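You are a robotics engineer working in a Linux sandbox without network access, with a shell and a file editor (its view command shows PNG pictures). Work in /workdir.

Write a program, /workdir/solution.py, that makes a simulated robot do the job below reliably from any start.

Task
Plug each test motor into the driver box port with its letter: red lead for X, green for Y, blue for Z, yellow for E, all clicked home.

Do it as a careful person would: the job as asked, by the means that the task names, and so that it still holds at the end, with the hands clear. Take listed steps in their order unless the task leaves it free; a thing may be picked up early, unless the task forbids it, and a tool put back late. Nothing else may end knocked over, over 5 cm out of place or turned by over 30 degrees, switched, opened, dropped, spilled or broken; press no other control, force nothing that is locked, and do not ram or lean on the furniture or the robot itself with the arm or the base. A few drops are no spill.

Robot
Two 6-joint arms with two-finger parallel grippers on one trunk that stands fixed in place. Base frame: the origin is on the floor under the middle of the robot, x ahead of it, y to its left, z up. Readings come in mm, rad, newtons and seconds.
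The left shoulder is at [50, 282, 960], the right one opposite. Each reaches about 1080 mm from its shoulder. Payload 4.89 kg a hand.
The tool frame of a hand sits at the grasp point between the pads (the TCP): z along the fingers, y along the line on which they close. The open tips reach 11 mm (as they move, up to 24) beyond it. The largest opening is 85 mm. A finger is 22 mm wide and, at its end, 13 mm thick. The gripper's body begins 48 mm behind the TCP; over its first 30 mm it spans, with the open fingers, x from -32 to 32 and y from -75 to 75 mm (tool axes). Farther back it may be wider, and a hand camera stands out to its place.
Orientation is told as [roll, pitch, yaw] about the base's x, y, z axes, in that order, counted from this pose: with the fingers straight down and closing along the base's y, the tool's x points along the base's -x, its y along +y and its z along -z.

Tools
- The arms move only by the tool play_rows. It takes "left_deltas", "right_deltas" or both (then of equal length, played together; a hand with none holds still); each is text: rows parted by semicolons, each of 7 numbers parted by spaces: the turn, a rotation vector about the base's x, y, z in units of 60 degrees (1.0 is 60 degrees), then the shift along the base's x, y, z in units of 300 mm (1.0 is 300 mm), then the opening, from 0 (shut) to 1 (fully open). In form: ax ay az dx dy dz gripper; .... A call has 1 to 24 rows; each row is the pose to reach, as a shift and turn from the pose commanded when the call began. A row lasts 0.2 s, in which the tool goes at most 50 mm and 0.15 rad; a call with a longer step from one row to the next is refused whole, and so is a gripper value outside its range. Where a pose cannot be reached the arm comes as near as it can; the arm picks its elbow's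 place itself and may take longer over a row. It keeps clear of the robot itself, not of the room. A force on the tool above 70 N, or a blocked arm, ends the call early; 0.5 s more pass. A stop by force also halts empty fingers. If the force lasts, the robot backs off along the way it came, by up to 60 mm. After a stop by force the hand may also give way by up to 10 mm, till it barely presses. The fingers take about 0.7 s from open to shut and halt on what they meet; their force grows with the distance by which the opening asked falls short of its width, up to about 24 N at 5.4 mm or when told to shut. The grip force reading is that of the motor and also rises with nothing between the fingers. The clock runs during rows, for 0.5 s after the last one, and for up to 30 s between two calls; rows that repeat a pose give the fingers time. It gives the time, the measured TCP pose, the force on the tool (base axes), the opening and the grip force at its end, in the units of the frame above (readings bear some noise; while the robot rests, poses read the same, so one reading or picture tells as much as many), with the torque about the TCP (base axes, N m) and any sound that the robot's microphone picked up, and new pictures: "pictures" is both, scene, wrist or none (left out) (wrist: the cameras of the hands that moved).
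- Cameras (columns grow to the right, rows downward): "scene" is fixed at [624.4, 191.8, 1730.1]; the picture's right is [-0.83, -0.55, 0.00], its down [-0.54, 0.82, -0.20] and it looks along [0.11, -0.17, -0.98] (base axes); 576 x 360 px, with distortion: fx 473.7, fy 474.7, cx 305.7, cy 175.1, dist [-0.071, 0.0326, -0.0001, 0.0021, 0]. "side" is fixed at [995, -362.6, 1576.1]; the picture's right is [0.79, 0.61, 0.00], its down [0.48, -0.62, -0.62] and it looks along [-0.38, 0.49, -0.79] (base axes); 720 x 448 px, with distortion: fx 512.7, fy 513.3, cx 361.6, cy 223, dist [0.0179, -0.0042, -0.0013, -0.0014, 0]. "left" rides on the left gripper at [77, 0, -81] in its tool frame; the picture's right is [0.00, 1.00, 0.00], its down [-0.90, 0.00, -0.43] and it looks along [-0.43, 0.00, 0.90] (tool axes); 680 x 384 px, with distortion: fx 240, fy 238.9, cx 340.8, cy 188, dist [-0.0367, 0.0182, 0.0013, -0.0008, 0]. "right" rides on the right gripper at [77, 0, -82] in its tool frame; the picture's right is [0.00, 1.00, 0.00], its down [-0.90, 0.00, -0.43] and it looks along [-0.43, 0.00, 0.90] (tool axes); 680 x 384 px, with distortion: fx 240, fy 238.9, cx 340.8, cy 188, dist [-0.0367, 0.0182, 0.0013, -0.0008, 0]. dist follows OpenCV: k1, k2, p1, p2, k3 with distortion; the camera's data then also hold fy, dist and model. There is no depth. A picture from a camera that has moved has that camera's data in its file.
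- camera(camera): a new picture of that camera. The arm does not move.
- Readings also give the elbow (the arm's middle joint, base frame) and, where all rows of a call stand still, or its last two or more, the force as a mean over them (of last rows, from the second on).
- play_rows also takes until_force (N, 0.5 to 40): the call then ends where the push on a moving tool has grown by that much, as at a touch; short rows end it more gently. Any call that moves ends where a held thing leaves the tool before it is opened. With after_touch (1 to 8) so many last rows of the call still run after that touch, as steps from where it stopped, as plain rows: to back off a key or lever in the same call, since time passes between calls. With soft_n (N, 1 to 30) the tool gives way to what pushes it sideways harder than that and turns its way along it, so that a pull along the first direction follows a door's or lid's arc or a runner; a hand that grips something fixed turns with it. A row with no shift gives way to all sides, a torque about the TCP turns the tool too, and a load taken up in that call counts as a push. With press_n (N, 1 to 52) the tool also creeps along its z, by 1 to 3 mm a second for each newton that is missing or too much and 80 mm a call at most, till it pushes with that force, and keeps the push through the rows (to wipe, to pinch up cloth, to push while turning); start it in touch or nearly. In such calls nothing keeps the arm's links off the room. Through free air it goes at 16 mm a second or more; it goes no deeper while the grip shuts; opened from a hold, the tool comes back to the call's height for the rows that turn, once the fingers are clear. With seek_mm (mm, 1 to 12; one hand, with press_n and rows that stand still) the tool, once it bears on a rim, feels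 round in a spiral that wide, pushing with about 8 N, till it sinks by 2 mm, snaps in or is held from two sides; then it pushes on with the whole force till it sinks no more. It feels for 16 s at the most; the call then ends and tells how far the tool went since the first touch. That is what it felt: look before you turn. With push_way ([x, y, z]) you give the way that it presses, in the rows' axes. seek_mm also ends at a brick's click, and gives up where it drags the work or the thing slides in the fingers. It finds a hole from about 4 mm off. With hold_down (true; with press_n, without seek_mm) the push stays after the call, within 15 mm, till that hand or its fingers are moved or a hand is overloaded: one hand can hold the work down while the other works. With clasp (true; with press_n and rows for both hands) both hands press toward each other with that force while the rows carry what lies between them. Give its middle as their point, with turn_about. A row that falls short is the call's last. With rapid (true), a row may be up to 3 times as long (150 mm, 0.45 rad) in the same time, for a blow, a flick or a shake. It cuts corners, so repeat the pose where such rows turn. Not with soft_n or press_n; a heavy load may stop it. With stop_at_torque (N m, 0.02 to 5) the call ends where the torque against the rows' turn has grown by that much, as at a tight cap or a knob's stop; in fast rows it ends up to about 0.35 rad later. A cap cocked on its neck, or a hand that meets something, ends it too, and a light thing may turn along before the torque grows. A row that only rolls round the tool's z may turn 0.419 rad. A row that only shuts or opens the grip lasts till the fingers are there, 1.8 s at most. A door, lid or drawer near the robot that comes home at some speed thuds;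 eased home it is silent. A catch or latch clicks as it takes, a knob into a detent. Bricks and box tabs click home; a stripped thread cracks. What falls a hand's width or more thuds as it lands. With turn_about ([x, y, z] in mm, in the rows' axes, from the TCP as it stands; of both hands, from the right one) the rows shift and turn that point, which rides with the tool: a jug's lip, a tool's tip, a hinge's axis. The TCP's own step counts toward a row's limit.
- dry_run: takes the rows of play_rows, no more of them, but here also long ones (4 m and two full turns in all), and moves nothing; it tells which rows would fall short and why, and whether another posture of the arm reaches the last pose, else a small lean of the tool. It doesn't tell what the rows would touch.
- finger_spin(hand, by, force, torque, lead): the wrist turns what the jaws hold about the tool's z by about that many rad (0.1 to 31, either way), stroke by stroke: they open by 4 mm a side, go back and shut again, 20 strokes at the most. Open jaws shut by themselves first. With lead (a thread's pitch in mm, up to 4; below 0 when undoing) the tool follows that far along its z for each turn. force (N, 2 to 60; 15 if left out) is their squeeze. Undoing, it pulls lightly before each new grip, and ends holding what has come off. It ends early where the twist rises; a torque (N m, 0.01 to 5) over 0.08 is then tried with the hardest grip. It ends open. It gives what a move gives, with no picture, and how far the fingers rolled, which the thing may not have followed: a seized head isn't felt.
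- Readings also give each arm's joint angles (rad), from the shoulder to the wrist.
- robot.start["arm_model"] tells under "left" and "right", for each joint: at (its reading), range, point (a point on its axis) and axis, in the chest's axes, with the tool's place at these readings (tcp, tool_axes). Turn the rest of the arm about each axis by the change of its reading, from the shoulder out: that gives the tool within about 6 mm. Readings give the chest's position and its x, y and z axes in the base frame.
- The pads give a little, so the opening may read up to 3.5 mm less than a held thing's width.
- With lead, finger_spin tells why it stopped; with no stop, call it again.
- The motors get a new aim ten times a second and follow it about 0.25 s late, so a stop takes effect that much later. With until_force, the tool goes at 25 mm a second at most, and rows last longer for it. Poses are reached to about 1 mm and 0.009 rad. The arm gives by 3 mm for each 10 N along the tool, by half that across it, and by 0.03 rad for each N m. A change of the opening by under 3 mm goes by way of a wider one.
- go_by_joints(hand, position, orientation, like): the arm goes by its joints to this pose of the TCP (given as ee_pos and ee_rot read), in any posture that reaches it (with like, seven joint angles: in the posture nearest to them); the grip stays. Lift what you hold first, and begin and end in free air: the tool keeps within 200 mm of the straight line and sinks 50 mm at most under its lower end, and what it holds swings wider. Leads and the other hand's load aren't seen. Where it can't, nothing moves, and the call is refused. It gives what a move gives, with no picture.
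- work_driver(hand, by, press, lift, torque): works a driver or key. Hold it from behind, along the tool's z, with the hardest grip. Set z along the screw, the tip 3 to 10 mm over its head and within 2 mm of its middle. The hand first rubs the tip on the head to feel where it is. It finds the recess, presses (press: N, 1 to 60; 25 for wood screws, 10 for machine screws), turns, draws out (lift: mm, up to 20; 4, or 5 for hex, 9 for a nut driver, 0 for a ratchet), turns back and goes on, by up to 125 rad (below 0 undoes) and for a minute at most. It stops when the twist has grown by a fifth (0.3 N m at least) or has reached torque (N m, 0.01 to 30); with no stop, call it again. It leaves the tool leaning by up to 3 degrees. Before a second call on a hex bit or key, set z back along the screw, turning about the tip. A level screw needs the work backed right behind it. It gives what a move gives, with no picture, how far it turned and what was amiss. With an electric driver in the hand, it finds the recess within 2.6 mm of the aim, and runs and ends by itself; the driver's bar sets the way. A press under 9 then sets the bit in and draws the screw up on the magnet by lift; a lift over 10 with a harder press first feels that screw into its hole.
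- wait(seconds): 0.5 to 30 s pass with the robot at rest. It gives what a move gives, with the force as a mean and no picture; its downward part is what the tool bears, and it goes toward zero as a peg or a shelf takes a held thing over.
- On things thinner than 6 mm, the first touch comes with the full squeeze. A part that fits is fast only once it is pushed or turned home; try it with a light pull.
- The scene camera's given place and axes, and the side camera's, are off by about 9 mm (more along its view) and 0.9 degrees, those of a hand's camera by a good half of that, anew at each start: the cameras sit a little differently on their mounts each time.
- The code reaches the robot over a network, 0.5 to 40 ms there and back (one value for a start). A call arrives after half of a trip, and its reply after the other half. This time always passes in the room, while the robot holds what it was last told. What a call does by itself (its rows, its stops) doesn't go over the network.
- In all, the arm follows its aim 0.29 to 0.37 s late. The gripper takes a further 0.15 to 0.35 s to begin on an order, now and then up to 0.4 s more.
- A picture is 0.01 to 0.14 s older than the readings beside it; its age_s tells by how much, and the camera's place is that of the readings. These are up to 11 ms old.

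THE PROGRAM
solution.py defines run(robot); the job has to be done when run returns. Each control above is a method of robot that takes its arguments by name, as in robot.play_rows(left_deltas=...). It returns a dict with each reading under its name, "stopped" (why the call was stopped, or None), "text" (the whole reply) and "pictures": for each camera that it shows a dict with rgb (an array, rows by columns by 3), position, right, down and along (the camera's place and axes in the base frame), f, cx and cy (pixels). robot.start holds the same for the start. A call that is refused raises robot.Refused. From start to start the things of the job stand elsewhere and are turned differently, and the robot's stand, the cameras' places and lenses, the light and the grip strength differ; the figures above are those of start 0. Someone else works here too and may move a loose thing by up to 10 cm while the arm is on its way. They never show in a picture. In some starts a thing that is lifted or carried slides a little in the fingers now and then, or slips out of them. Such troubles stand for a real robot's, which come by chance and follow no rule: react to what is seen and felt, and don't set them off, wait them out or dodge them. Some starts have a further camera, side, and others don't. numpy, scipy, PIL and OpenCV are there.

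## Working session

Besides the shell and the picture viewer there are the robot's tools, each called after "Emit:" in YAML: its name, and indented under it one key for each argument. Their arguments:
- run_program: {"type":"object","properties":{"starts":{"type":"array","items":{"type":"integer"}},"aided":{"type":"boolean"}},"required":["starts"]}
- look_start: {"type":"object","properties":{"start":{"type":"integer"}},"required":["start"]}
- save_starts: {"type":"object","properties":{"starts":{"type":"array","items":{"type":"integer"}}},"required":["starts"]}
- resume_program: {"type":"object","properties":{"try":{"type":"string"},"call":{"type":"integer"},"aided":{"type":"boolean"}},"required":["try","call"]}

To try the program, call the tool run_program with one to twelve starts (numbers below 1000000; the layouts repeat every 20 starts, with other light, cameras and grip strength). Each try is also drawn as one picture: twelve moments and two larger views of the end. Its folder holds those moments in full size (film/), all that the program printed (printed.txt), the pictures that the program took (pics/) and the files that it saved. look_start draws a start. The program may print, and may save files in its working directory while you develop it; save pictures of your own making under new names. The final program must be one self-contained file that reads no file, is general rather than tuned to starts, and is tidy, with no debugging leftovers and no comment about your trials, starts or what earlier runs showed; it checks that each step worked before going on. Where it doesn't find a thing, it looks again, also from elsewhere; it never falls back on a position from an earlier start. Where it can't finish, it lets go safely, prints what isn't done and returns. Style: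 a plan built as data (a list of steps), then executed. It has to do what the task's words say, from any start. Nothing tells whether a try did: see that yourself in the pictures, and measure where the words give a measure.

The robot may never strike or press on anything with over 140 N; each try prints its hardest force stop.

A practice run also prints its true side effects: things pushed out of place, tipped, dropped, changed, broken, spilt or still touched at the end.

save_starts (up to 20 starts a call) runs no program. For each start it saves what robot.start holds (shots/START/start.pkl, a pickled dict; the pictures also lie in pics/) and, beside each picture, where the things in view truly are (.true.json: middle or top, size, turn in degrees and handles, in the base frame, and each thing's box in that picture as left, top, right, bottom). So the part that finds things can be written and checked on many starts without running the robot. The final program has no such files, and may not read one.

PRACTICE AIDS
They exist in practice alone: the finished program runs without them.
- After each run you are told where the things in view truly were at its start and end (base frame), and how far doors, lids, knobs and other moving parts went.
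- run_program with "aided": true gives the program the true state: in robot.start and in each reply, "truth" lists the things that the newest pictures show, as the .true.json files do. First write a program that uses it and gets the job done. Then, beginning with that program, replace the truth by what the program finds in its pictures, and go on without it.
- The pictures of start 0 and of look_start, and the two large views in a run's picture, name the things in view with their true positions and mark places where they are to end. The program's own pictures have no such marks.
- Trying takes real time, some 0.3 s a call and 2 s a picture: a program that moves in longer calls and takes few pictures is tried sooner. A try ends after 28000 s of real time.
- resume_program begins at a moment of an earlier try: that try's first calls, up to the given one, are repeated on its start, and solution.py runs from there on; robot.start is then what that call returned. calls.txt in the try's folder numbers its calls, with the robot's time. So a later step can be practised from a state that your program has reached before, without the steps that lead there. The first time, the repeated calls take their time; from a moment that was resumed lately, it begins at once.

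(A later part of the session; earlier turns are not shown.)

```bash
cd /workdir && ls && wc -l src/*.py && cat src/a_head.py src/b_rig.py
```

```text
ba0.py
build.sh
built.py
dev.py
e0.npy
e1.py
ed.py
exp_cal.py
explib.py
geo.py
layouts.py
lg.sh
meas0.py
meas1.py
meas2.py
mkexp.py
pics
rigs.pkl
runs
shots
sm.sh
solution.py
src
src_v1
src_v2
start0
t1.py
t10.py
t11.py
t12.py
t13.py
t14.py
t15.py
t16.py
t17.py
t18.py
t19.py
t2.py
t20.py
t21.py
t3.py
t4.py
t5.py
t6.py
t7.py
t8.py
t9.py
top.py
v
viz.py
  164 src/a_head.py
  194 src/b_rig.py
  214 src/c_leads.py
  100 src/e_arms.py
  280 src/f_grasps.py
  520 src/g_job.py
   47 src/z_debug.py
 1519 total
"""Plug four test motors into their driver box ports with the leads of their colours.

The rig is found in the pictures, its letters are read, and both hand cameras are calibrated on it. The job is then a
list of steps, one for each socket. Lengths are in mm. The rig's frame has its origin on the table under the middle of
the box's front, x into the sockets, y to the left and z up. A plug's frame has its origin in the middle of its
coloured body, x toward its nose and z through a broad side. A hand's frame has its origin between the shut fingertips,
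x away from the camera and z toward the wrist.
"""
import copy
import itertools
import re
from collections import Counter
from dataclasses import dataclass
from functools import lru_cache

import cv2
import numpy as np
from scipy import ndimage, optimize
from scipy.sparse import coo_matrix, csgraph
from scipy.spatial.distance import cdist
from scipy.spatial.transform import Rotation

LEAD_OF = {"X": "red", "Y": "green", "Z": "blue", "E": "yellow"}
HANDS = ("left", "right")
SIDE = {"left": 1, "right": -1}

# The rig.
PORT_Y = (57.0, 19.0, -19.0, -57.0)
MOTOR_Y = (225.0, 150.0, -150.0, -225.0)
SOCKET_Z = 25.6
BOX_TOP = 54.0

# A lead.
BODY = np.array([12.0, 8.0, 6.0])  # half sizes
NOSE_TIP = 20.0
BOOT_END = -20.0
CABLE_START = np.array([BOOT_END - 3, 0, 0])
CABLE_LENGTH = 330.0
SPINE = np.linspace([BOOT_END, 0, 0], [NOSE_TIP, 0, 0], 11)

EX, EY, EZ = np.eye(3)


# ---------------------------------------------------------------- geometry

def turn(yaw=0.0, pitch=0.0, roll=0.0):
    """The rotation by these angles (degrees) about z, then the new y, then the new x."""
    return Rotation.from_euler("xyz", [roll, pitch, yaw], degrees=True).as_matrix()


def wrap(degrees):
    return (degrees + 180.0) % 360.0 - 180.0


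@dataclass
class Pose:
    p: np.ndarray
    R: np.ndarray

    def __matmul__(self, other):
        return Pose(self.p + self.R @ other.p, self.R @ other.R)

    def __call__(self, points):
        return np.asarray(points, float) @ self.R.T + self.p

    def inv(self):
        return Pose(-self.R.T @ self.p, self.R.T)

    def shifted(self, by):
        return Pose(self.p + by, self.R)

    def nudged(self, step):
        """This pose after a small shift (step[:3]) and turn (step[3:], rad) in its own axes."""
        return self @ Pose(np.asarray(step[:3], float), cv2.Rodrigues(np.asarray(step[3:], float))[0])

    def step_to(self, other):
        """The step for which nudged gives the other pose."""
        return np.r_[self.R.T @ (other.p - self.p), cv2.Rodrigues(self.R.T @ other.R)[0].ravel()]

    @property
    def heading(self):
        return np.degrees(np.arctan2(self.R[1, 0], self.R[0, 0]))


def place(x, y, z, yaw=0.0, pitch=0.0, roll=0.0):
    return Pose(np.array([x, y, z], float), turn(yaw, pitch, roll))


def corners(low, high):
    return np.array(list(itertools.product(*zip(low, high))), float)


def sample(image, uv, outside=0.0):
    """The image's values at these pixel places, interpolated."""
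    flat = np.ascontiguousarray(uv, np.float32).reshape(-1, 2)
    pad = -len(flat) % 1024
    grid = np.vstack([flat, np.zeros((pad, 2), np.float32)]).reshape(-1, 1024, 2)
    values = cv2.remap(image, grid, None, cv2.INTER_LINEAR, borderValue=(float(outside),) * 4)
    return values.reshape(-1, *image.shape[2:])[:len(flat)].reshape(uv.shape[:-1] + image.shape[2:])


def plane_grid(middle, right, down, width, height, scale):
    """Points of a rectangle in space, laid out as a picture with `scale` pixels a mm."""
    across = (np.arange(round(width * scale)) - (round(width * scale) - 1) / 2) / scale
    along = (np.arange(round(height * scale)) - (round(height * scale) - 1) / 2) / scale
    return np.asarray(middle, float) + across[None, :, None] * right + along[:, None, None] * down


# ---------------------------------------------------------------- pictures

def finger_parts(opening):
    """The corners (hand's frame) of each finger's pad, back, knuckle and inner link."""
    gap, rise = opening / 2, 13.0 * (max(opening - 12.0, 0.0) / 73.0) ** 2
    parts = [corners((-11, gap, rise), (11, gap + 8, rise + 8)),
             corners((-11, gap, rise + 8), (11, gap + 13, rise + 41)),
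             corners((-13, gap, rise + 41), (13, gap + 31, rise + 62)),
             np.vstack([corners((-17, gap, rise + 46), (17, gap + 15, rise + 46)),
                        corners((-19, 6, 116), (19, 21, 116))])]
    return parts + [part * [1, -1, 1] for part in parts]


class View:
    """One picture with its camera, placed in `frame`. A hand's picture also knows that hand's pose and opening."""

    def __init__(self, picture, frame, hand=None, pose=None, opening=None):
        self.rgb = np.asarray(picture["rgb"], np.float32)
        self.grey = self.rgb.mean(axis=2)
        u, _, vt = np.linalg.svd(np.array([picture["right"], picture["down"], picture["along"]], float).T)
        self.told = self.camera = frame.inv() @ Pose(np.array(picture["position"], float), u @ vt)
        self.focus = np.array([picture["f"], picture.get("fy", picture["f"])], float)
        self.centre = np.array([picture["cx"], picture["cy"]], float)
        self.dist = np.array(picture.get("dist", np.zeros(5)), float)
        self.hand, self.pose, self.opening = hand, pose, opening
        self.cache = {}
        self.correct(np.zeros(6))

    def correct(self, mount_error):
        """Apply the error of the camera's mount, and mark the pixels that the hand doesn't hide."""
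        self.camera = self.told.nudged(mount_error)
        self.open = np.ones(self.grey.shape, np.float32)
        if self.hand:
            for part in finger_parts(self.opening):
                outline = cv2.convexHull(np.round(self.project(self.pose(part))).astype(np.int32))
                cv2.fillConvexPoly(self.open, outline, 0.0)
        return self

    def whole(self):
        """This view with no pixel marked as hidden, for what lies between the fingers."""
        view = copy.copy(self)
        view.open = np.ones_like(self.open)
        return view

    def project(self, points, camera=None):
        """Pixel places of points; what is far out of view lands outside the picture."""
        camera = camera or self.camera
        local = (points - camera.p) @ camera.R
        depth = np.maximum(local[..., 2], 1.0)
        x, y = local[..., 0] / depth, local[..., 1] / depth
        k1, k2, p1, p2, k3 = self.dist
        r2 = np.minimum(x * x + y * y, 3.0)
        radial = 1 + r2 * (k1 + r2 * (k2 + r2 * k3))
        bent = np.stack([x * radial + 2 * p1 * x * y + p2 * (r2 + 2 * x * x),
                         y * radial + 2 * p2 * x * y + p1 * (r2 + 2 * y * y)], axis=-1)
        return np.clip(bent * self.focus + self.centre, -3000, 3000)


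# ---------------------------------------------------------------- the rig in pictures

STROKES = {"X": [(-1, -1, 1, 1), (1, -1, -1, 1)],
           "Y": [(-1, -1, 0, 0.1), (1, -1, 0, 0.1), (0, 0.1, 0, 1)],
           "Z": [(-0.9, -1, 0.9, -1), (0.9, -1, -0.9, 1), (-0.9, 1, 0.9, 1)],
           "E": [(-0.85, -1, -0.85, 1), (-0.85, -1, 0.95, -1), (-0.85, 0, 0.8, 0), (-0.85, 1, 0.95, 1)]}


def pattern(size, scale, ground, patches, letter=None, letter_height=0.0):
    """A grey drawing: rectangles (x, y, width, height, shade) and a letter on a ground, counted from its middle."""
    fine = 8
    shape = np.round(np.array(size) * scale).astype(int)
    image = np.full((shape[1] * fine, shape[0] * fine), ground, np.float32)

    def pixel(x, y):
        return tuple(int(round(v)) for v in (np.array([x, y]) * scale + shape / 2) * fine - 0.5)

    for x, y, width, height, shade in patches:
        cv2.rectangle(image, pixel(x - width / 2, y - height / 2), pixel(x + width / 2, y + height / 2), shade, -1)
    for x0, y0, x1, y1 in STROKES.get(letter, []):
        w, h = 0.36 * letter_height, 0.44 * letter_height
        cv2.line(image, pixel(x0 * w, y0 * h), pixel(x1 * w, y1 * h), 0.1, round(0.14 * letter_height * scale * fine))
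    return cv2.resize(image, tuple(shape), interpolation=cv2.INTER_AREA)


@dataclass
class Mark:
    """A flat patch of the rig with a known look."""
    kind: str
    middle: np.ndarray
    down: np.ndarray
    size: tuple
    ground: float
    patches: list
    letter_height: float = 0.0
    letter: str = None


def rig_marks():
    marks = []
    for y in PORT_Y:
        marks += [Mark("box top", np.array([18.0, y, BOX_TOP]), -EX, (30, 30), 0.35, [(0, 0, 23, 23, 1.0)], 17.0),
                  Mark("box front", np.array([-0.3, y, 43.8]), -EZ, (21, 18), 0.3, [(0, 0, 14.5, 13.5, 1.0)], 10.5),
                  Mark("port", np.array([-0.4, y, SOCKET_Z]), -EZ, (21, 14), 0.35,
                       [(0, 0, 15, 8.8, 0.7), (0, 0, 13, 6.8, 0.25)])]
    for y in MOTOR_Y:
        marks += [Mark("motor", np.array([11.6, y, 46.1]), -EZ, (16, 15), 0.8, [], 13.0),
                  Mark("housing", np.array([-0.3, y, SOCKET_Z]), -EZ, (21, 17), 1.0, [(0, 0, 14, 7.8, 0.25)])]
    return marks


def peak(scores):
    """The highest score and its place (column, row) from the middle, to a fraction of a pixel."""
    row, column = np.unravel_index(np.argmax(scores), scores.shape)
    at = np.array([column, row], float)
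    if not (0 < row < scores.shape[0] - 1 and 0 < column < scores.shape[1] - 1):
        return -1.0, at
    for axis, (a, b, c) in enumerate((scores[row, column - 1:column + 2], scores[row - 1:row + 2, column])):
        at[axis] += 0.5 * (a - c) / min(a - 2 * b + c, -1e-9)
    return float(scores[row, column]), at - (np.array(scores.shape[::-1]) - 1) / 2


def mark_scores(view, rig, mark, reach, scale, letter=None):
    """How well a mark matches at each place within `reach` of where it is expected; None if it can't be seen well."""
    right, down, middle = rig.R @ -EY, rig.R @ mark.down, rig(mark.middle)
    pixels = view.project(plane_grid(middle, right, down, *mark.size, 0.5))
    step = np.array([pixels[0, 1] - pixels[0, 0], pixels[1, 0] - pixels[0, 0]]) / 2
    facing = np.cross(down, right) @ (view.camera.p - middle) > 0
    if not facing or np.linalg.svd(step, compute_uv=False)[1] < 0.3 or sample(view.open, pixels).min() < 0.5:
        return None
    grid = plane_grid(middle, right, down, mark.size[0] + 2 * reach, mark.size[1] + 2 * reach, scale)
    drawn = pattern(mark.size, scale, mark.ground, mark.patches, letter or mark.letter, mark.letter_height)
    blur = np.minimum(0.7 / np.linalg.norm(step, axis=1), 2) * scale
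    drawn = cv2.GaussianBlur(drawn, (0, 0), sigmaX=blur[0], sigmaY=blur[1], borderType=cv2.BORDER_REPLICATE)
    return cv2.matchTemplate(sample(view.grey, view.project(grid)), drawn, cv2.TM_CCOEFF_NORMED)


def match_mark(view, rig, mark, reach, letter=None):
    """The score and pixel place of a mark near where it is expected."""
    scores = mark_scores(view, rig, mark, reach, 3.0, letter)
    if scores is None:
        return -1.0, None
    score, at = peak(scores)
    return score, view.project(rig(mark.middle + (at[0] * -EY + at[1] * mark.down) / 3.0))


def match_box(view, rig, marks):
    """Sightings of the box's marks, matched all together, for a camera that may be well off its told place."""
    shifts = np.array(list(itertools.product(np.arange(-16, 16.1, 1.0), repeat=3)))
    eye, seen, rows = rig.inv()(view.camera.p), [], []
    for mark in marks:
        scores = mark_scores(view, rig, mark, 36.0, 1.0) if mark.middle[1] in PORT_Y else None
        if scores is not None:
            normal, lines = np.cross(mark.down, EY), mark.middle + shifts - eye
            off = eye + lines * ((mark.middle - eye) @ normal / (lines @ normal))[:, None] - mark.middle
            rows.append(sample(scores, np.c_[off @ -EY, off @ mark.down] + 36.0))
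            seen.append(mark)
    if len(seen) < 4:
        return []
    best = np.argmax((np.maximum(rows, 0) ** 2).sum(axis=0))
    found = [(view, m, view.project(rig(m.middle + shifts[best]))) for m, row in zip(seen, rows) if row[best] > 0.45]
    return found if len(found) >= 4 else []


def spot_box(view):
    """The score of the best match for the row of labels on the box in one picture, and the rig's rough pose by it."""
    scale, level = 0.6, view.camera.p[2] - 250.0 if view.hand else 800.0
    size = 900 if view.hand else 1100
    middle = np.r_[view.camera.p[:2] + view.camera.R[:2, 2] * 300 if view.hand else [850, 0], level]
    flat = sample(view.grey, view.project(plane_grid(middle, -EY, -EX, size, size, scale)), view.grey.mean())
    best = (-1.0, None)
    for yaw in range(-36, 37, 6):
        spin = cv2.getRotationMatrix2D(((len(flat) - 1) / 2,) * 2, -yaw, 1.0)
        turned = cv2.warpAffine(flat, spin, flat.shape, borderValue=float(flat.mean()))
        for zoom in 1.06 ** (np.arange(-10, 10) if view.hand else np.arange(-3, 4)):
            drawn = pattern((160, 40), scale * zoom, 0.3, [(y, 0, w, h, shade) for y in PORT_Y
                                                           for w, h, shade in ((23, 23, 1.0), (11, 16, 0.6))])
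            score, at = peak(cv2.matchTemplate(turned, drawn, cv2.TM_CCOEFF_NORMED))
            if score > best[0]:
                seen = middle + turn(yaw) @ np.array([-at[1], -at[0], 0]) / scale
                best = (score, place(*view.camera.p + (seen - view.camera.p) / zoom, yaw) @ place(-18, 0, -BOX_TOP))
    return best


def read_letters(views, rig, marks):
    """Give each label its letter; each letter is there once on the box and once on a motor. Tells the least margin."""
    margin = 1.0
    for kinds, places in ((("box top", "box front"), PORT_Y), (("motor",), MOTOR_Y)):
        votes = np.zeros((4, 4))
        for k, y in enumerate(places):
            rows = []
            for mark, view in itertools.product([m for m in marks if m.kind in kinds and m.middle[1] == y], views):
                found = [match_mark(view, rig, mark, 2.0, letter) for letter in LEAD_OF]
                if max(score for score, _ in found) > 0.6:
                    rows.append([max(score, 0.0) for score, _ in found])
            if rows:
                votes[k] = np.mean(rows, axis=0)
        ranked = sorted(itertools.permutations(range(4)), key=lambda order: -votes[range(4), order].sum())
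        margin = min(margin, votes[range(4), ranked[0]].sum() - votes[range(4), ranked[1]].sum())
        for mark in marks:
            if mark.kind in kinds:
                mark.letter = list(LEAD_OF)[ranked[0][places.index(mark.middle[1])]]
    return margin


def adjust(sightings, rig, mounts):
    """The rig's pose and the mount errors that best explain the sightings (view, mark, pixel), and the misfit left."""
    groups = [(view, np.array([m.middle for v, m, _ in sightings if v is view]),
               np.array([uv for v, _, uv in sightings if v is view])) for view in {s[0] for s in sightings}]
    spread = np.r_[[50, 50, 50, 10], [5, 5, 5, 0.008, 0.008, 0.008] * 2]

    def misfit(x, tolerance):
        errors, moved = {"left": x[4:10], "right": x[10:]}, rig @ place(*x[:4])
        off = np.concatenate([(view.project(moved(points), view.told.nudged(errors[view.hand])) - seen).ravel()
                              for view, points, seen in groups])
        return np.r_[tolerance * np.arcsinh(off / tolerance) / 0.3, x / spread]

    x = np.r_[np.zeros(4), mounts["left"], mounts["right"]]
    for tolerance in (3.0, 0.3):
        fit = optimize.least_squares(misfit, x, x_scale=spread, args=(tolerance,))
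        x = fit.x
    return rig @ place(*x[:4]), {"left": x[4:10], "right": x[10:]}, 0.3 * np.median(abs(fit.fun[:-len(x)]))


def find_rig(views):
    """The rig's pose and the mount errors, roughly, from a picture of each hand; None unless both show the box."""
    spots = [spot_box(view) for view in views]
    found = [match_box(view, rig, rig_marks()) if score > 0.5 else [] for view, (score, rig) in zip(views, spots)]
    if not all(found):
        return None
    rig, mounts, misfit = adjust(sum(found, []), spots[0][1], {hand: np.zeros(6) for hand in HANDS})
    return (rig, mounts) if misfit < 1.0 else None


def calibrate(views, rig, mounts, marks):
    """The rig's pose and the hand cameras' mount errors from close pictures of it; None if they don't fit."""
    for stage, reach in enumerate((None, 6.0, 3.0, 2.0)):
        for view in views:
            view.correct(mounts[view.hand])
        if stage == 2 and read_letters(views, rig, marks) < 0.1:
            return None
        if stage == 0:
            sightings = [sighting for view in views for sighting in match_box(view, rig, marks)]
        else:
            known = [mark for mark in marks if mark.patches or mark.letter]
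            found = [(view, mark, *match_mark(view, rig, mark, reach)) for view in views for mark in known]
            sightings = [(view, mark, uv) for view, mark, score, uv in found if score > (0.5 if stage == 1 else 0.7)]
        if len(sightings) < 8:
            return None
        rig, mounts, misfit = adjust(sightings, rig, mounts)
    enough = all(sum(view.hand == hand for view, _, _ in sightings) >= 15 for hand in HANDS)
    return (rig, mounts) if enough and misfit < 0.5 else None
```

```bash
cd /workdir && cat src/c_leads.py src/e_arms.py
```

```text
# ---------------------------------------------------------------- the leads in pictures

# Tints are log(red / green) and log(blue / green); DULL lies between grey and wood.
TINT = {"red": (1.04, -0.08), "green": (-0.67, -0.87), "blue": (-0.45, 0.53), "yellow": (0.12, -1.22)}
DULL = np.array([0.08, -0.18])
ROUNDING = 1.9  # of the body's edges
NOSE = (np.array([12.0, -6, -3]), np.array([NOSE_TIP, 6, 3]))
BOOT = (np.array([-26.0, -4, -4]), np.array([-12.0, 4, 4]))
INSIDE = np.array(list(itertools.product((-9, -4.5, 0, 4.5, 9), (-5, 0, 5), (-1, 4.5))), float)
BESIDE = np.array(list(itertools.product((-8, 0, 8), (-17, 17), (2,))), float)


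@dataclass(eq=False)
class Plug:
    colour: str
    pose: Pose


def tint_strength(rgb, colour):
    """How much colours lean toward a lead's: about 1 on its plugs, 0 on dull things."""
    logs = np.log(rgb + 10)
    tint, aim = logs[..., ::2] - logs[..., 1:2] - DULL, TINT[colour] - DULL
    along, across = tint @ aim / (aim @ aim), abs(tint @ [aim[1], -aim[0]]) / (aim @ aim)
    return along - 3 * np.maximum(across - 0.05 - 0.3 * along, 0)


def colour_map(view, colour):
    """For each pixel, from 0 to 1, how much it shows this lead's colour."""
    if colour not in view.cache:
        view.cache[colour] = np.clip((tint_strength(view.rgb, colour) - 0.27) / 0.3, 0, 1).astype(np.float32)
    return view.cache[colour]


def colour_at(views, colour, points):
    """How much of the colour each view shows at these points; NaN where it can't see them."""
    pixels = [view.project(points) for view in views]
    return np.array([np.where(sample(view.open, uv) > 0.5, sample(colour_map(view, colour), uv), np.nan)
                     for view, uv in zip(views, pixels)])


def agreed(values):
    """The least of the views' values; 0 where none has one."""
    return np.nan_to_num(np.fmin.reduce(values, axis=0))


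def behind(box, eye, points):
    """Which points a box (low and high corner) hides from an eye."""
    line = points - eye
    cuts = (np.array(box)[:, None] - eye) / np.where(abs(line) < 1e-9, 1e-9, line)
    enter, leave = cuts.min(axis=0).max(axis=-1), cuts.max(axis=0).min(axis=-1)
    return (enter < leave) & (enter < 1)


def outline(view, pose):
    """Points (plug's frame) on the body's outline in a view, with their pixel places and outward directions."""
    eye, core = pose.inv()(view.camera.p), BODY - ROUNDING
    points, runs = [], []
    for axis in range(3):
        a, b = (axis + 1) % 3, (axis + 2) % 3
        for sign_a, sign_b in itertools.product((-1, 1), repeat=2):
            if (sign_a * eye[a] > core[a]) != (sign_b * eye[b] > core[b]):
                for t in np.linspace(-0.8, 0.8, round(core[axis] * 0.8) + 1):
                    points.append(core * np.roll([t, sign_a, sign_b], axis))
                    runs.append(np.eye(3)[axis])
    points, runs = np.array(points), np.array(runs)
    pixels = view.project(pose(points))
    run = view.project(pose(points + runs)) - pixels
    length = np.linalg.norm(run, axis=1)
    out = run[:, ::-1] * [1, -1] / np.maximum(length, 1e-6)[:, None]
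    out *= np.sign(((pixels - view.project(pose.p)) * out).sum(axis=1))[:, None]
    keep = ~behind(NOSE, eye, points) & ~behind(BOOT, eye, points) & (length > 0.3 * length.max())
    return points[keep], pixels[keep], out[keep]


def find_edges(view, colour, pose, reach):
    """Where the coloured body's edge lies, within `reach` mm of the outline at this pose."""
    points, pixels, out = outline(view, pose)
    scale = view.focus[0] / np.linalg.norm(pose.p - view.camera.p)
    pixels = pixels + out * ROUNDING * scale
    half = max(round(reach * scale * 2), 2)
    steps = np.arange(-half - 5, half + 6) / 2
    profile = sample(colour_map(view, colour), pixels[:, None] + steps[:, None] * out[:, None])
    drop = ndimage.correlate1d(profile, np.r_[np.ones(5), 0, -np.ones(5)] / 5, axis=1)[:, 5:-5]
    best = np.argmax(drop - 0.15 * abs(steps[5:-5]) / steps[-6], axis=1)
    found, good = pixels + steps[5 + best, None] * out, drop.max(axis=1) > 0.4
    # The edge is then set where half of the colour is gone, which is the same place on any background.
    for _ in range(2):
        rgb = sample(view.rgb, found[:, None] + np.arange(-2.5, 2.6, 0.5)[:, None] * out[:, None])
        chroma = rgb - rgb.mean(axis=2, keepdims=True)
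        outer = chroma[:, -2:].mean(axis=1, keepdims=True)
        contrast = chroma[:, :2].mean(axis=1, keepdims=True) - outer
        share = ((chroma - outer) * contrast).sum(axis=2) / ((contrast ** 2).sum(axis=2) + 1)
        found = found + (np.clip(share, 0, 1).mean(axis=1) - 0.5)[:, None] * 5.5 * out
    good &= sample(view.open, found + 2 * out) > 0.5
    return points[good], (found - out * ROUNDING * scale)[good], out[good]


def fit_plug(views, colour, pose, spread, prior=None):
    """The pose that fits the body's outline to the pictures, within a spread (mm, degrees) of the prior."""
    prior, spread = prior or pose, np.r_[spread[:3], np.radians(spread[3:])]
    for reach in (4.0, 2.0, 1.0):
        edges = [(view, *find_edges(view, colour, pose, reach)) for view in views]

        def misfit(step):
            moved = prior.nudged(step)
            off = [((view.project(moved(points)) - found) * out).sum(axis=1) for view, points, found, out in edges]
            return np.r_[np.arcsinh(np.concatenate(off) / (0.25 * reach)) * 0.4 * reach, step / spread]

        pose = prior.nudged(optimize.least_squares(misfit, prior.step_to(pose), x_scale=spread, xtol=1e-3).x)
    return pose


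def likeness(views, colour, poses):
    """For each pose, how well the body is filled with its colour, and how well a white nose and a black boot show."""
    points = np.array([pose(np.vstack([INSIDE, BESIDE])) for pose in poses])
    shown = colour_at(views, colour, points)
    fill = agreed(shown[..., :len(INSIDE)]).mean(axis=1) - 0.5 * agreed(shown[..., len(INSIDE):]).mean(axis=1)
    tips = np.array([pose([[17.5, -2.5, 2], [17.5, 2.5, 2], [-16, 0, 1.5], [-18, 0, 1]]) for pose in poses])
    white, black = [], []
    for view in views:
        level = np.median(sample(view.rgb, view.project(points[:, :len(INSIDE)])).max(axis=2), axis=1) + 10
        pixels = view.project(tips)
        rgb = sample(view.rgb, pixels) / level[:, None, None]
        seen = sample(view.open, pixels) > 0.5
        white.append((np.clip((rgb.min(axis=2) - 0.55) / 0.3, 0, 1) * seen)[:, :2].mean(axis=1))
        black.append((np.clip((0.7 - rgb.max(axis=2)) / 0.3, 0, 1) * seen)[:, 2:].mean(axis=1))
    return fill, (np.max(white, axis=0) + np.max(black, axis=0)) / 2


def search_plug(views, colour, poses):
    fill, ends = likeness(views, colour, poses)
    return poses[int(np.argmax(fill + 0.4 * ends))]


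def find_plugs(views, colour, seated):
    """The lead's loose plugs that show in these pictures of the work area, given the poses of its seated ones."""
    grids = np.array([plane_grid([-115, 20, z], -EY, -EX, 800, 380, 0.5) for z in (8, 17, 26, 36)])
    shown, plugs = colour_at(views, colour, grids), []
    searched = ndimage.uniform_filter(agreed(shown), (1, 25, 25)) > 0.55

    def rule_out(pose):
        for view, values in zip(views, shown):
            eye, points = pose.inv()(view.camera.p), pose.inv()(grids.reshape(-1, 3))
            values[behind((-BODY - 1, BODY + 1), eye, 2 * points - eye).reshape(values.shape)] = 0

    for pose in seated:
        rule_out(pose)
    for _ in range(6):
        solid = ndimage.uniform_filter(agreed(shown), (1, 6, 6)) * ~searched - 0.004 * grids[..., 2]
        best = np.unravel_index(np.argmax(solid), solid.shape)
        if solid[best] < 0.45 or len(plugs) + len(seated) == 2:
            break
        x, y, z = grids[best]
        searched[:, np.linalg.norm(grids[0, ..., :2] - [x, y], axis=-1) < 15] = True
        pose = search_plug(views, colour, [place(x + dx, y + dy, z - 2, yaw) for yaw in range(-180, 180, 12)
                                           for dx, dy in itertools.product((-4, 0, 4), repeat=2)])
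        fits = [fit_plug(views, colour, pose @ place(0, 0, 0, yaw), (6, 6, 4, 3, 4, 20)) for yaw in (0, 90)]
        pose = search_plug(views, colour, [fit @ place(0, 0, 0, yaw) for fit in fits for yaw in (0, 180)])
        (fill,), (ends,) = likeness(views, colour, [pose])
        apart = all(np.linalg.norm(pose.p - other.p) > 12 for other in seated + [plug.pose for plug in plugs])
        vivid = np.percentile([tint_strength(sample(v.rgb, v.project(pose(INSIDE))), colour) for v in views], 75) > 0.57
        if fill > 0.55 and ends > 0.25 and apart and vivid:
            plugs.append(Plug(colour, pose))
            rule_out(pose)
    return plugs


def trace_cable(views, colour, start, end=None):
    """Points 1 mm apart along a lead's cable, from one place to another or else as far as the cable shows."""
    grid = plane_grid([-115, 20, 3], -EY, -EX, 800, 380, 0.4)
    values = colour_at(views, colour, grid)
    shown = np.nansum(values, axis=0) / np.maximum(np.isfinite(values).sum(axis=0), 1)
    cost, index = 1 / (0.04 + shown.ravel()), np.arange(shown.size).reshape(shown.shape)
    pairs = [(index[:, :-1], index[:, 1:]), (index[:-1], index[1:]), (index[:-1, :-1], index[1:, 1:]),
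             (index[:-1, 1:], index[1:, :-1])]
    a, b = (np.concatenate([pair[k].ravel() for pair in pairs]) for k in (0, 1))
    places = grid.reshape(-1, 3)
    weights = np.linalg.norm(places[a] - places[b], axis=1) * (cost[a] + cost[b]) / 2

    def nearest(point):
        return int(np.argmin(np.linalg.norm(places[:, :2] - point[:2], axis=1)))

    graph = coo_matrix((weights, (a, b)), (shown.size,) * 2).tocsr()
    far, before = csgraph.dijkstra(graph, directed=False, indices=nearest(start), return_predecessors=True)
    chain = [int(np.argmax(far * (shown.ravel() > 0.45) * (far < 1100))) if end is None else nearest(end)]
    while before[chain[-1]] >= 0:
        chain.append(before[chain[-1]])
    path = ndimage.gaussian_filter1d(places[chain[::-1]], 2.0, axis=0, mode="nearest")
    along = np.r_[0, np.cumsum(np.linalg.norm(np.diff(path, axis=0), axis=1))]
    return np.array([np.interp(np.arange(along[-1]), along, axis) for axis in path.T]).T


def showing(views, colour, cable):
    """For each point of a cable, how much of its width shows, from 0 where something lies over it to about 1."""
    run = np.gradient(cable, axis=0)
    across = np.cross(EZ, run) / np.linalg.norm(run, axis=1)[:, None]
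    widths = colour_at(views, colour, cable[:, None] + np.arange(-9, 9.1, 0.5)[:, None] * across[:, None]).sum(axis=2)
    usual = np.array([[np.nanmedian(np.r_[row, 1.0]) + 1e-6] for row in widths])
    return np.fmin(widths / usual, 1.0).mean(axis=0)


def lead_pixels(views, colours, points):
    """For each view, how many of these points show one of the colours."""
    return np.max([np.nan_to_num(colour_at(views, colour, points)) > 0.5 for colour in colours], axis=0).sum(axis=-1)


def cables_at(views, colour, pose, length, inner, outer, height):
    """Whether another lead shows, in all views, in the strips on both sides of a pose's x axis."""
    strips = np.mgrid[length[0]:length[1] + 1:2.0, inner:outer + 1:1.5, height:height + 1].reshape(3, -1).T
    points = pose(np.vstack([strips, strips * [1, -1, 1]]))
    seeing = [view for view in views if sample(view.open, view.project(points)).mean() > 0.6]
    return bool(seeing) and lead_pixels(seeing, [other for other in TINT if other != colour], points).min() >= 3


# ---------------------------------------------------------------- the arms

class Arms:
    """The robot's two hands, led and read in the rig's frame once that is known."""

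    TO_TCP = place(0, 0, 24.0)

    def __init__(self, robot):
        self.robot, self.reply = robot, robot.start
        self.frame = place(0, 0, 0)
        self.sounds = []
        self.eyes, self.mounts = {}, {hand: np.zeros(6) for hand in HANDS}
        self.grip = {hand: min(self.opening(hand), 85.0) for hand in HANDS}

    def pose(self, hand):
        tcp = Pose(np.array(self.reply[hand + "_ee_pos"], float),
                   Rotation.from_euler("xyz", self.reply[hand + "_ee_rot"]).as_matrix())
        return self.frame.inv() @ tcp @ self.TO_TCP.inv()

    def opening(self, hand):
        return self.reply[hand + "_opening"]

    def force(self, hand):
        return np.array(self.reply.get(hand + "_mean force", self.reply[hand + "_force"]), float) @ self.frame.R

    def views(self):
        """The pictures of the last reply. A hand's camera is taken to keep the place on it that was first told."""
        views = []
        for name, picture in self.reply["pictures"].items():
            if name in HANDS:
                hand = self.frame @ self.pose(name)
                picture = dict(picture, position=hand(self.eyes.setdefault(name, hand.inv()(picture["position"]))))
                views.append(View(picture, self.frame, name, self.pose(name), self.opening(name)))
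                views[-1].correct(self.mounts[name])
            else:
                views.append(View(picture, self.frame))
        return views

    def strain(self, hand, pose):
        """How hard a pose is for an arm: 0 when easy, 1 at the end of its reach, its wrist's turn or the free room."""
        foot = np.add(self.reply["chest position"], self.robot.start["arm_model"][hand]["point"][0])
        at = self.frame @ pose
        wrist = at([0, 0, 266.0]) - foot
        bearing = np.degrees(np.arctan2(wrist[1], wrist[0]) + SIDE[hand] * np.arcsin(127.0 / np.hypot(*wrist[:2])))
        across = turn(bearing) @ EY
        link = np.cross(across, at.R[:, 2])
        forearm_end = wrist + SIDE[hand] * 127.0 * across - 100.0 * link / np.linalg.norm(link)
        return max((np.linalg.norm(forearm_end) - 745) / 60, (abs(at.heading - bearing) - 125) / 35,
                   (abs(self.frame.inv()(foot + forearm_end)[1]) - 405) / 40, 0.0)

    def row(self, hand, aim):
        """The row that takes a hand from where it is read to be to a pose."""
        now, aim = self.pose(hand) @ self.TO_TCP, aim @ self.TO_TCP
        spin = self.frame.R @ cv2.Rodrigues(aim.R @ now.R.T)[0].ravel() / np.radians(60)
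        return " ".join(f"{v:.5f}" for v in (*spin, *(self.frame.R @ (aim.p - now.p) / 300), self.grip[hand] / 85))

    def move(self, paths, pace=42.0, rest=1, **options):
        """Lead hands in step through their poses, `pace` mm a row, and rest for some rows. Tells why it was stopped."""
        at, track = {hand: self.pose(hand) for hand in paths}, []
        for goals in zip(*paths.values()):
            steps = {hand: at[hand].step_to(goal) for hand, goal in zip(paths, goals)}
            count = 1 + int(np.max([np.linalg.norm(s.reshape(2, 3), axis=1) / [pace, 0.13] for s in steps.values()]))
            track += [{hand: at[hand].nudged(steps[hand] * (k + 1) / count) for hand in paths} for k in range(count)]
            at = dict(zip(paths, goals))
        track += track[-1:] * rest
        calls = np.array_split(track, (len(track) + 23) // 24)
        for part in calls:
            if any(self.off_by(hand, part[0][hand]) > 46 for hand in paths):
                return "the arm fell short"
            rows = {hand + "_deltas": "; ".join(self.row(hand, aims[hand]) for aims in part) for hand in paths}
            wanted = {name: value for name, value in options.items() if name != "pictures" or part is calls[-1]}
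            self.reply = self.robot.play_rows(**rows, **wanted)
            self.sounds += re.findall("snap|pop", " ".join(re.findall("^heard.*", self.reply["text"], re.M)))
            trace(self, paths, options)  #DBG
            if self.reply["stopped"]:
                break
        return self.reply["stopped"]

    def off_by(self, hand, goal):
        """How far a hand is from a pose, a turn counting as the shift that it gives 30 mm away."""
        return np.linalg.norm(self.pose(hand).step_to(goal) * [1, 1, 1, 30, 30, 30])

    def reach(self, hand, goal, within):
        """Bring a hand to a goal through free air, making up what it falls short. Tells if it got near."""
        for _ in range(4):
            pose, off = self.pose(hand), self.off_by(hand, goal)
            if off < within or self.move({hand: [pose.nudged(pose.step_to(goal) * (1 if off > 2.5 else 0.7))]}):
                break
        return self.off_by(hand, goal) < within + 3

    def look(self, *hands):
        """New pictures from these hands' cameras."""
        self.move({hand: [self.pose(hand)] for hand in hands}, rest=0, pictures="wrist")
        return [view for view in self.views() if view.hand in hands]

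    def set_grip(self, hand, opening, rest=3, **options):
        self.grip[hand] = opening
        return self.move({hand: [self.pose(hand)]}, rest=rest, **options)
```

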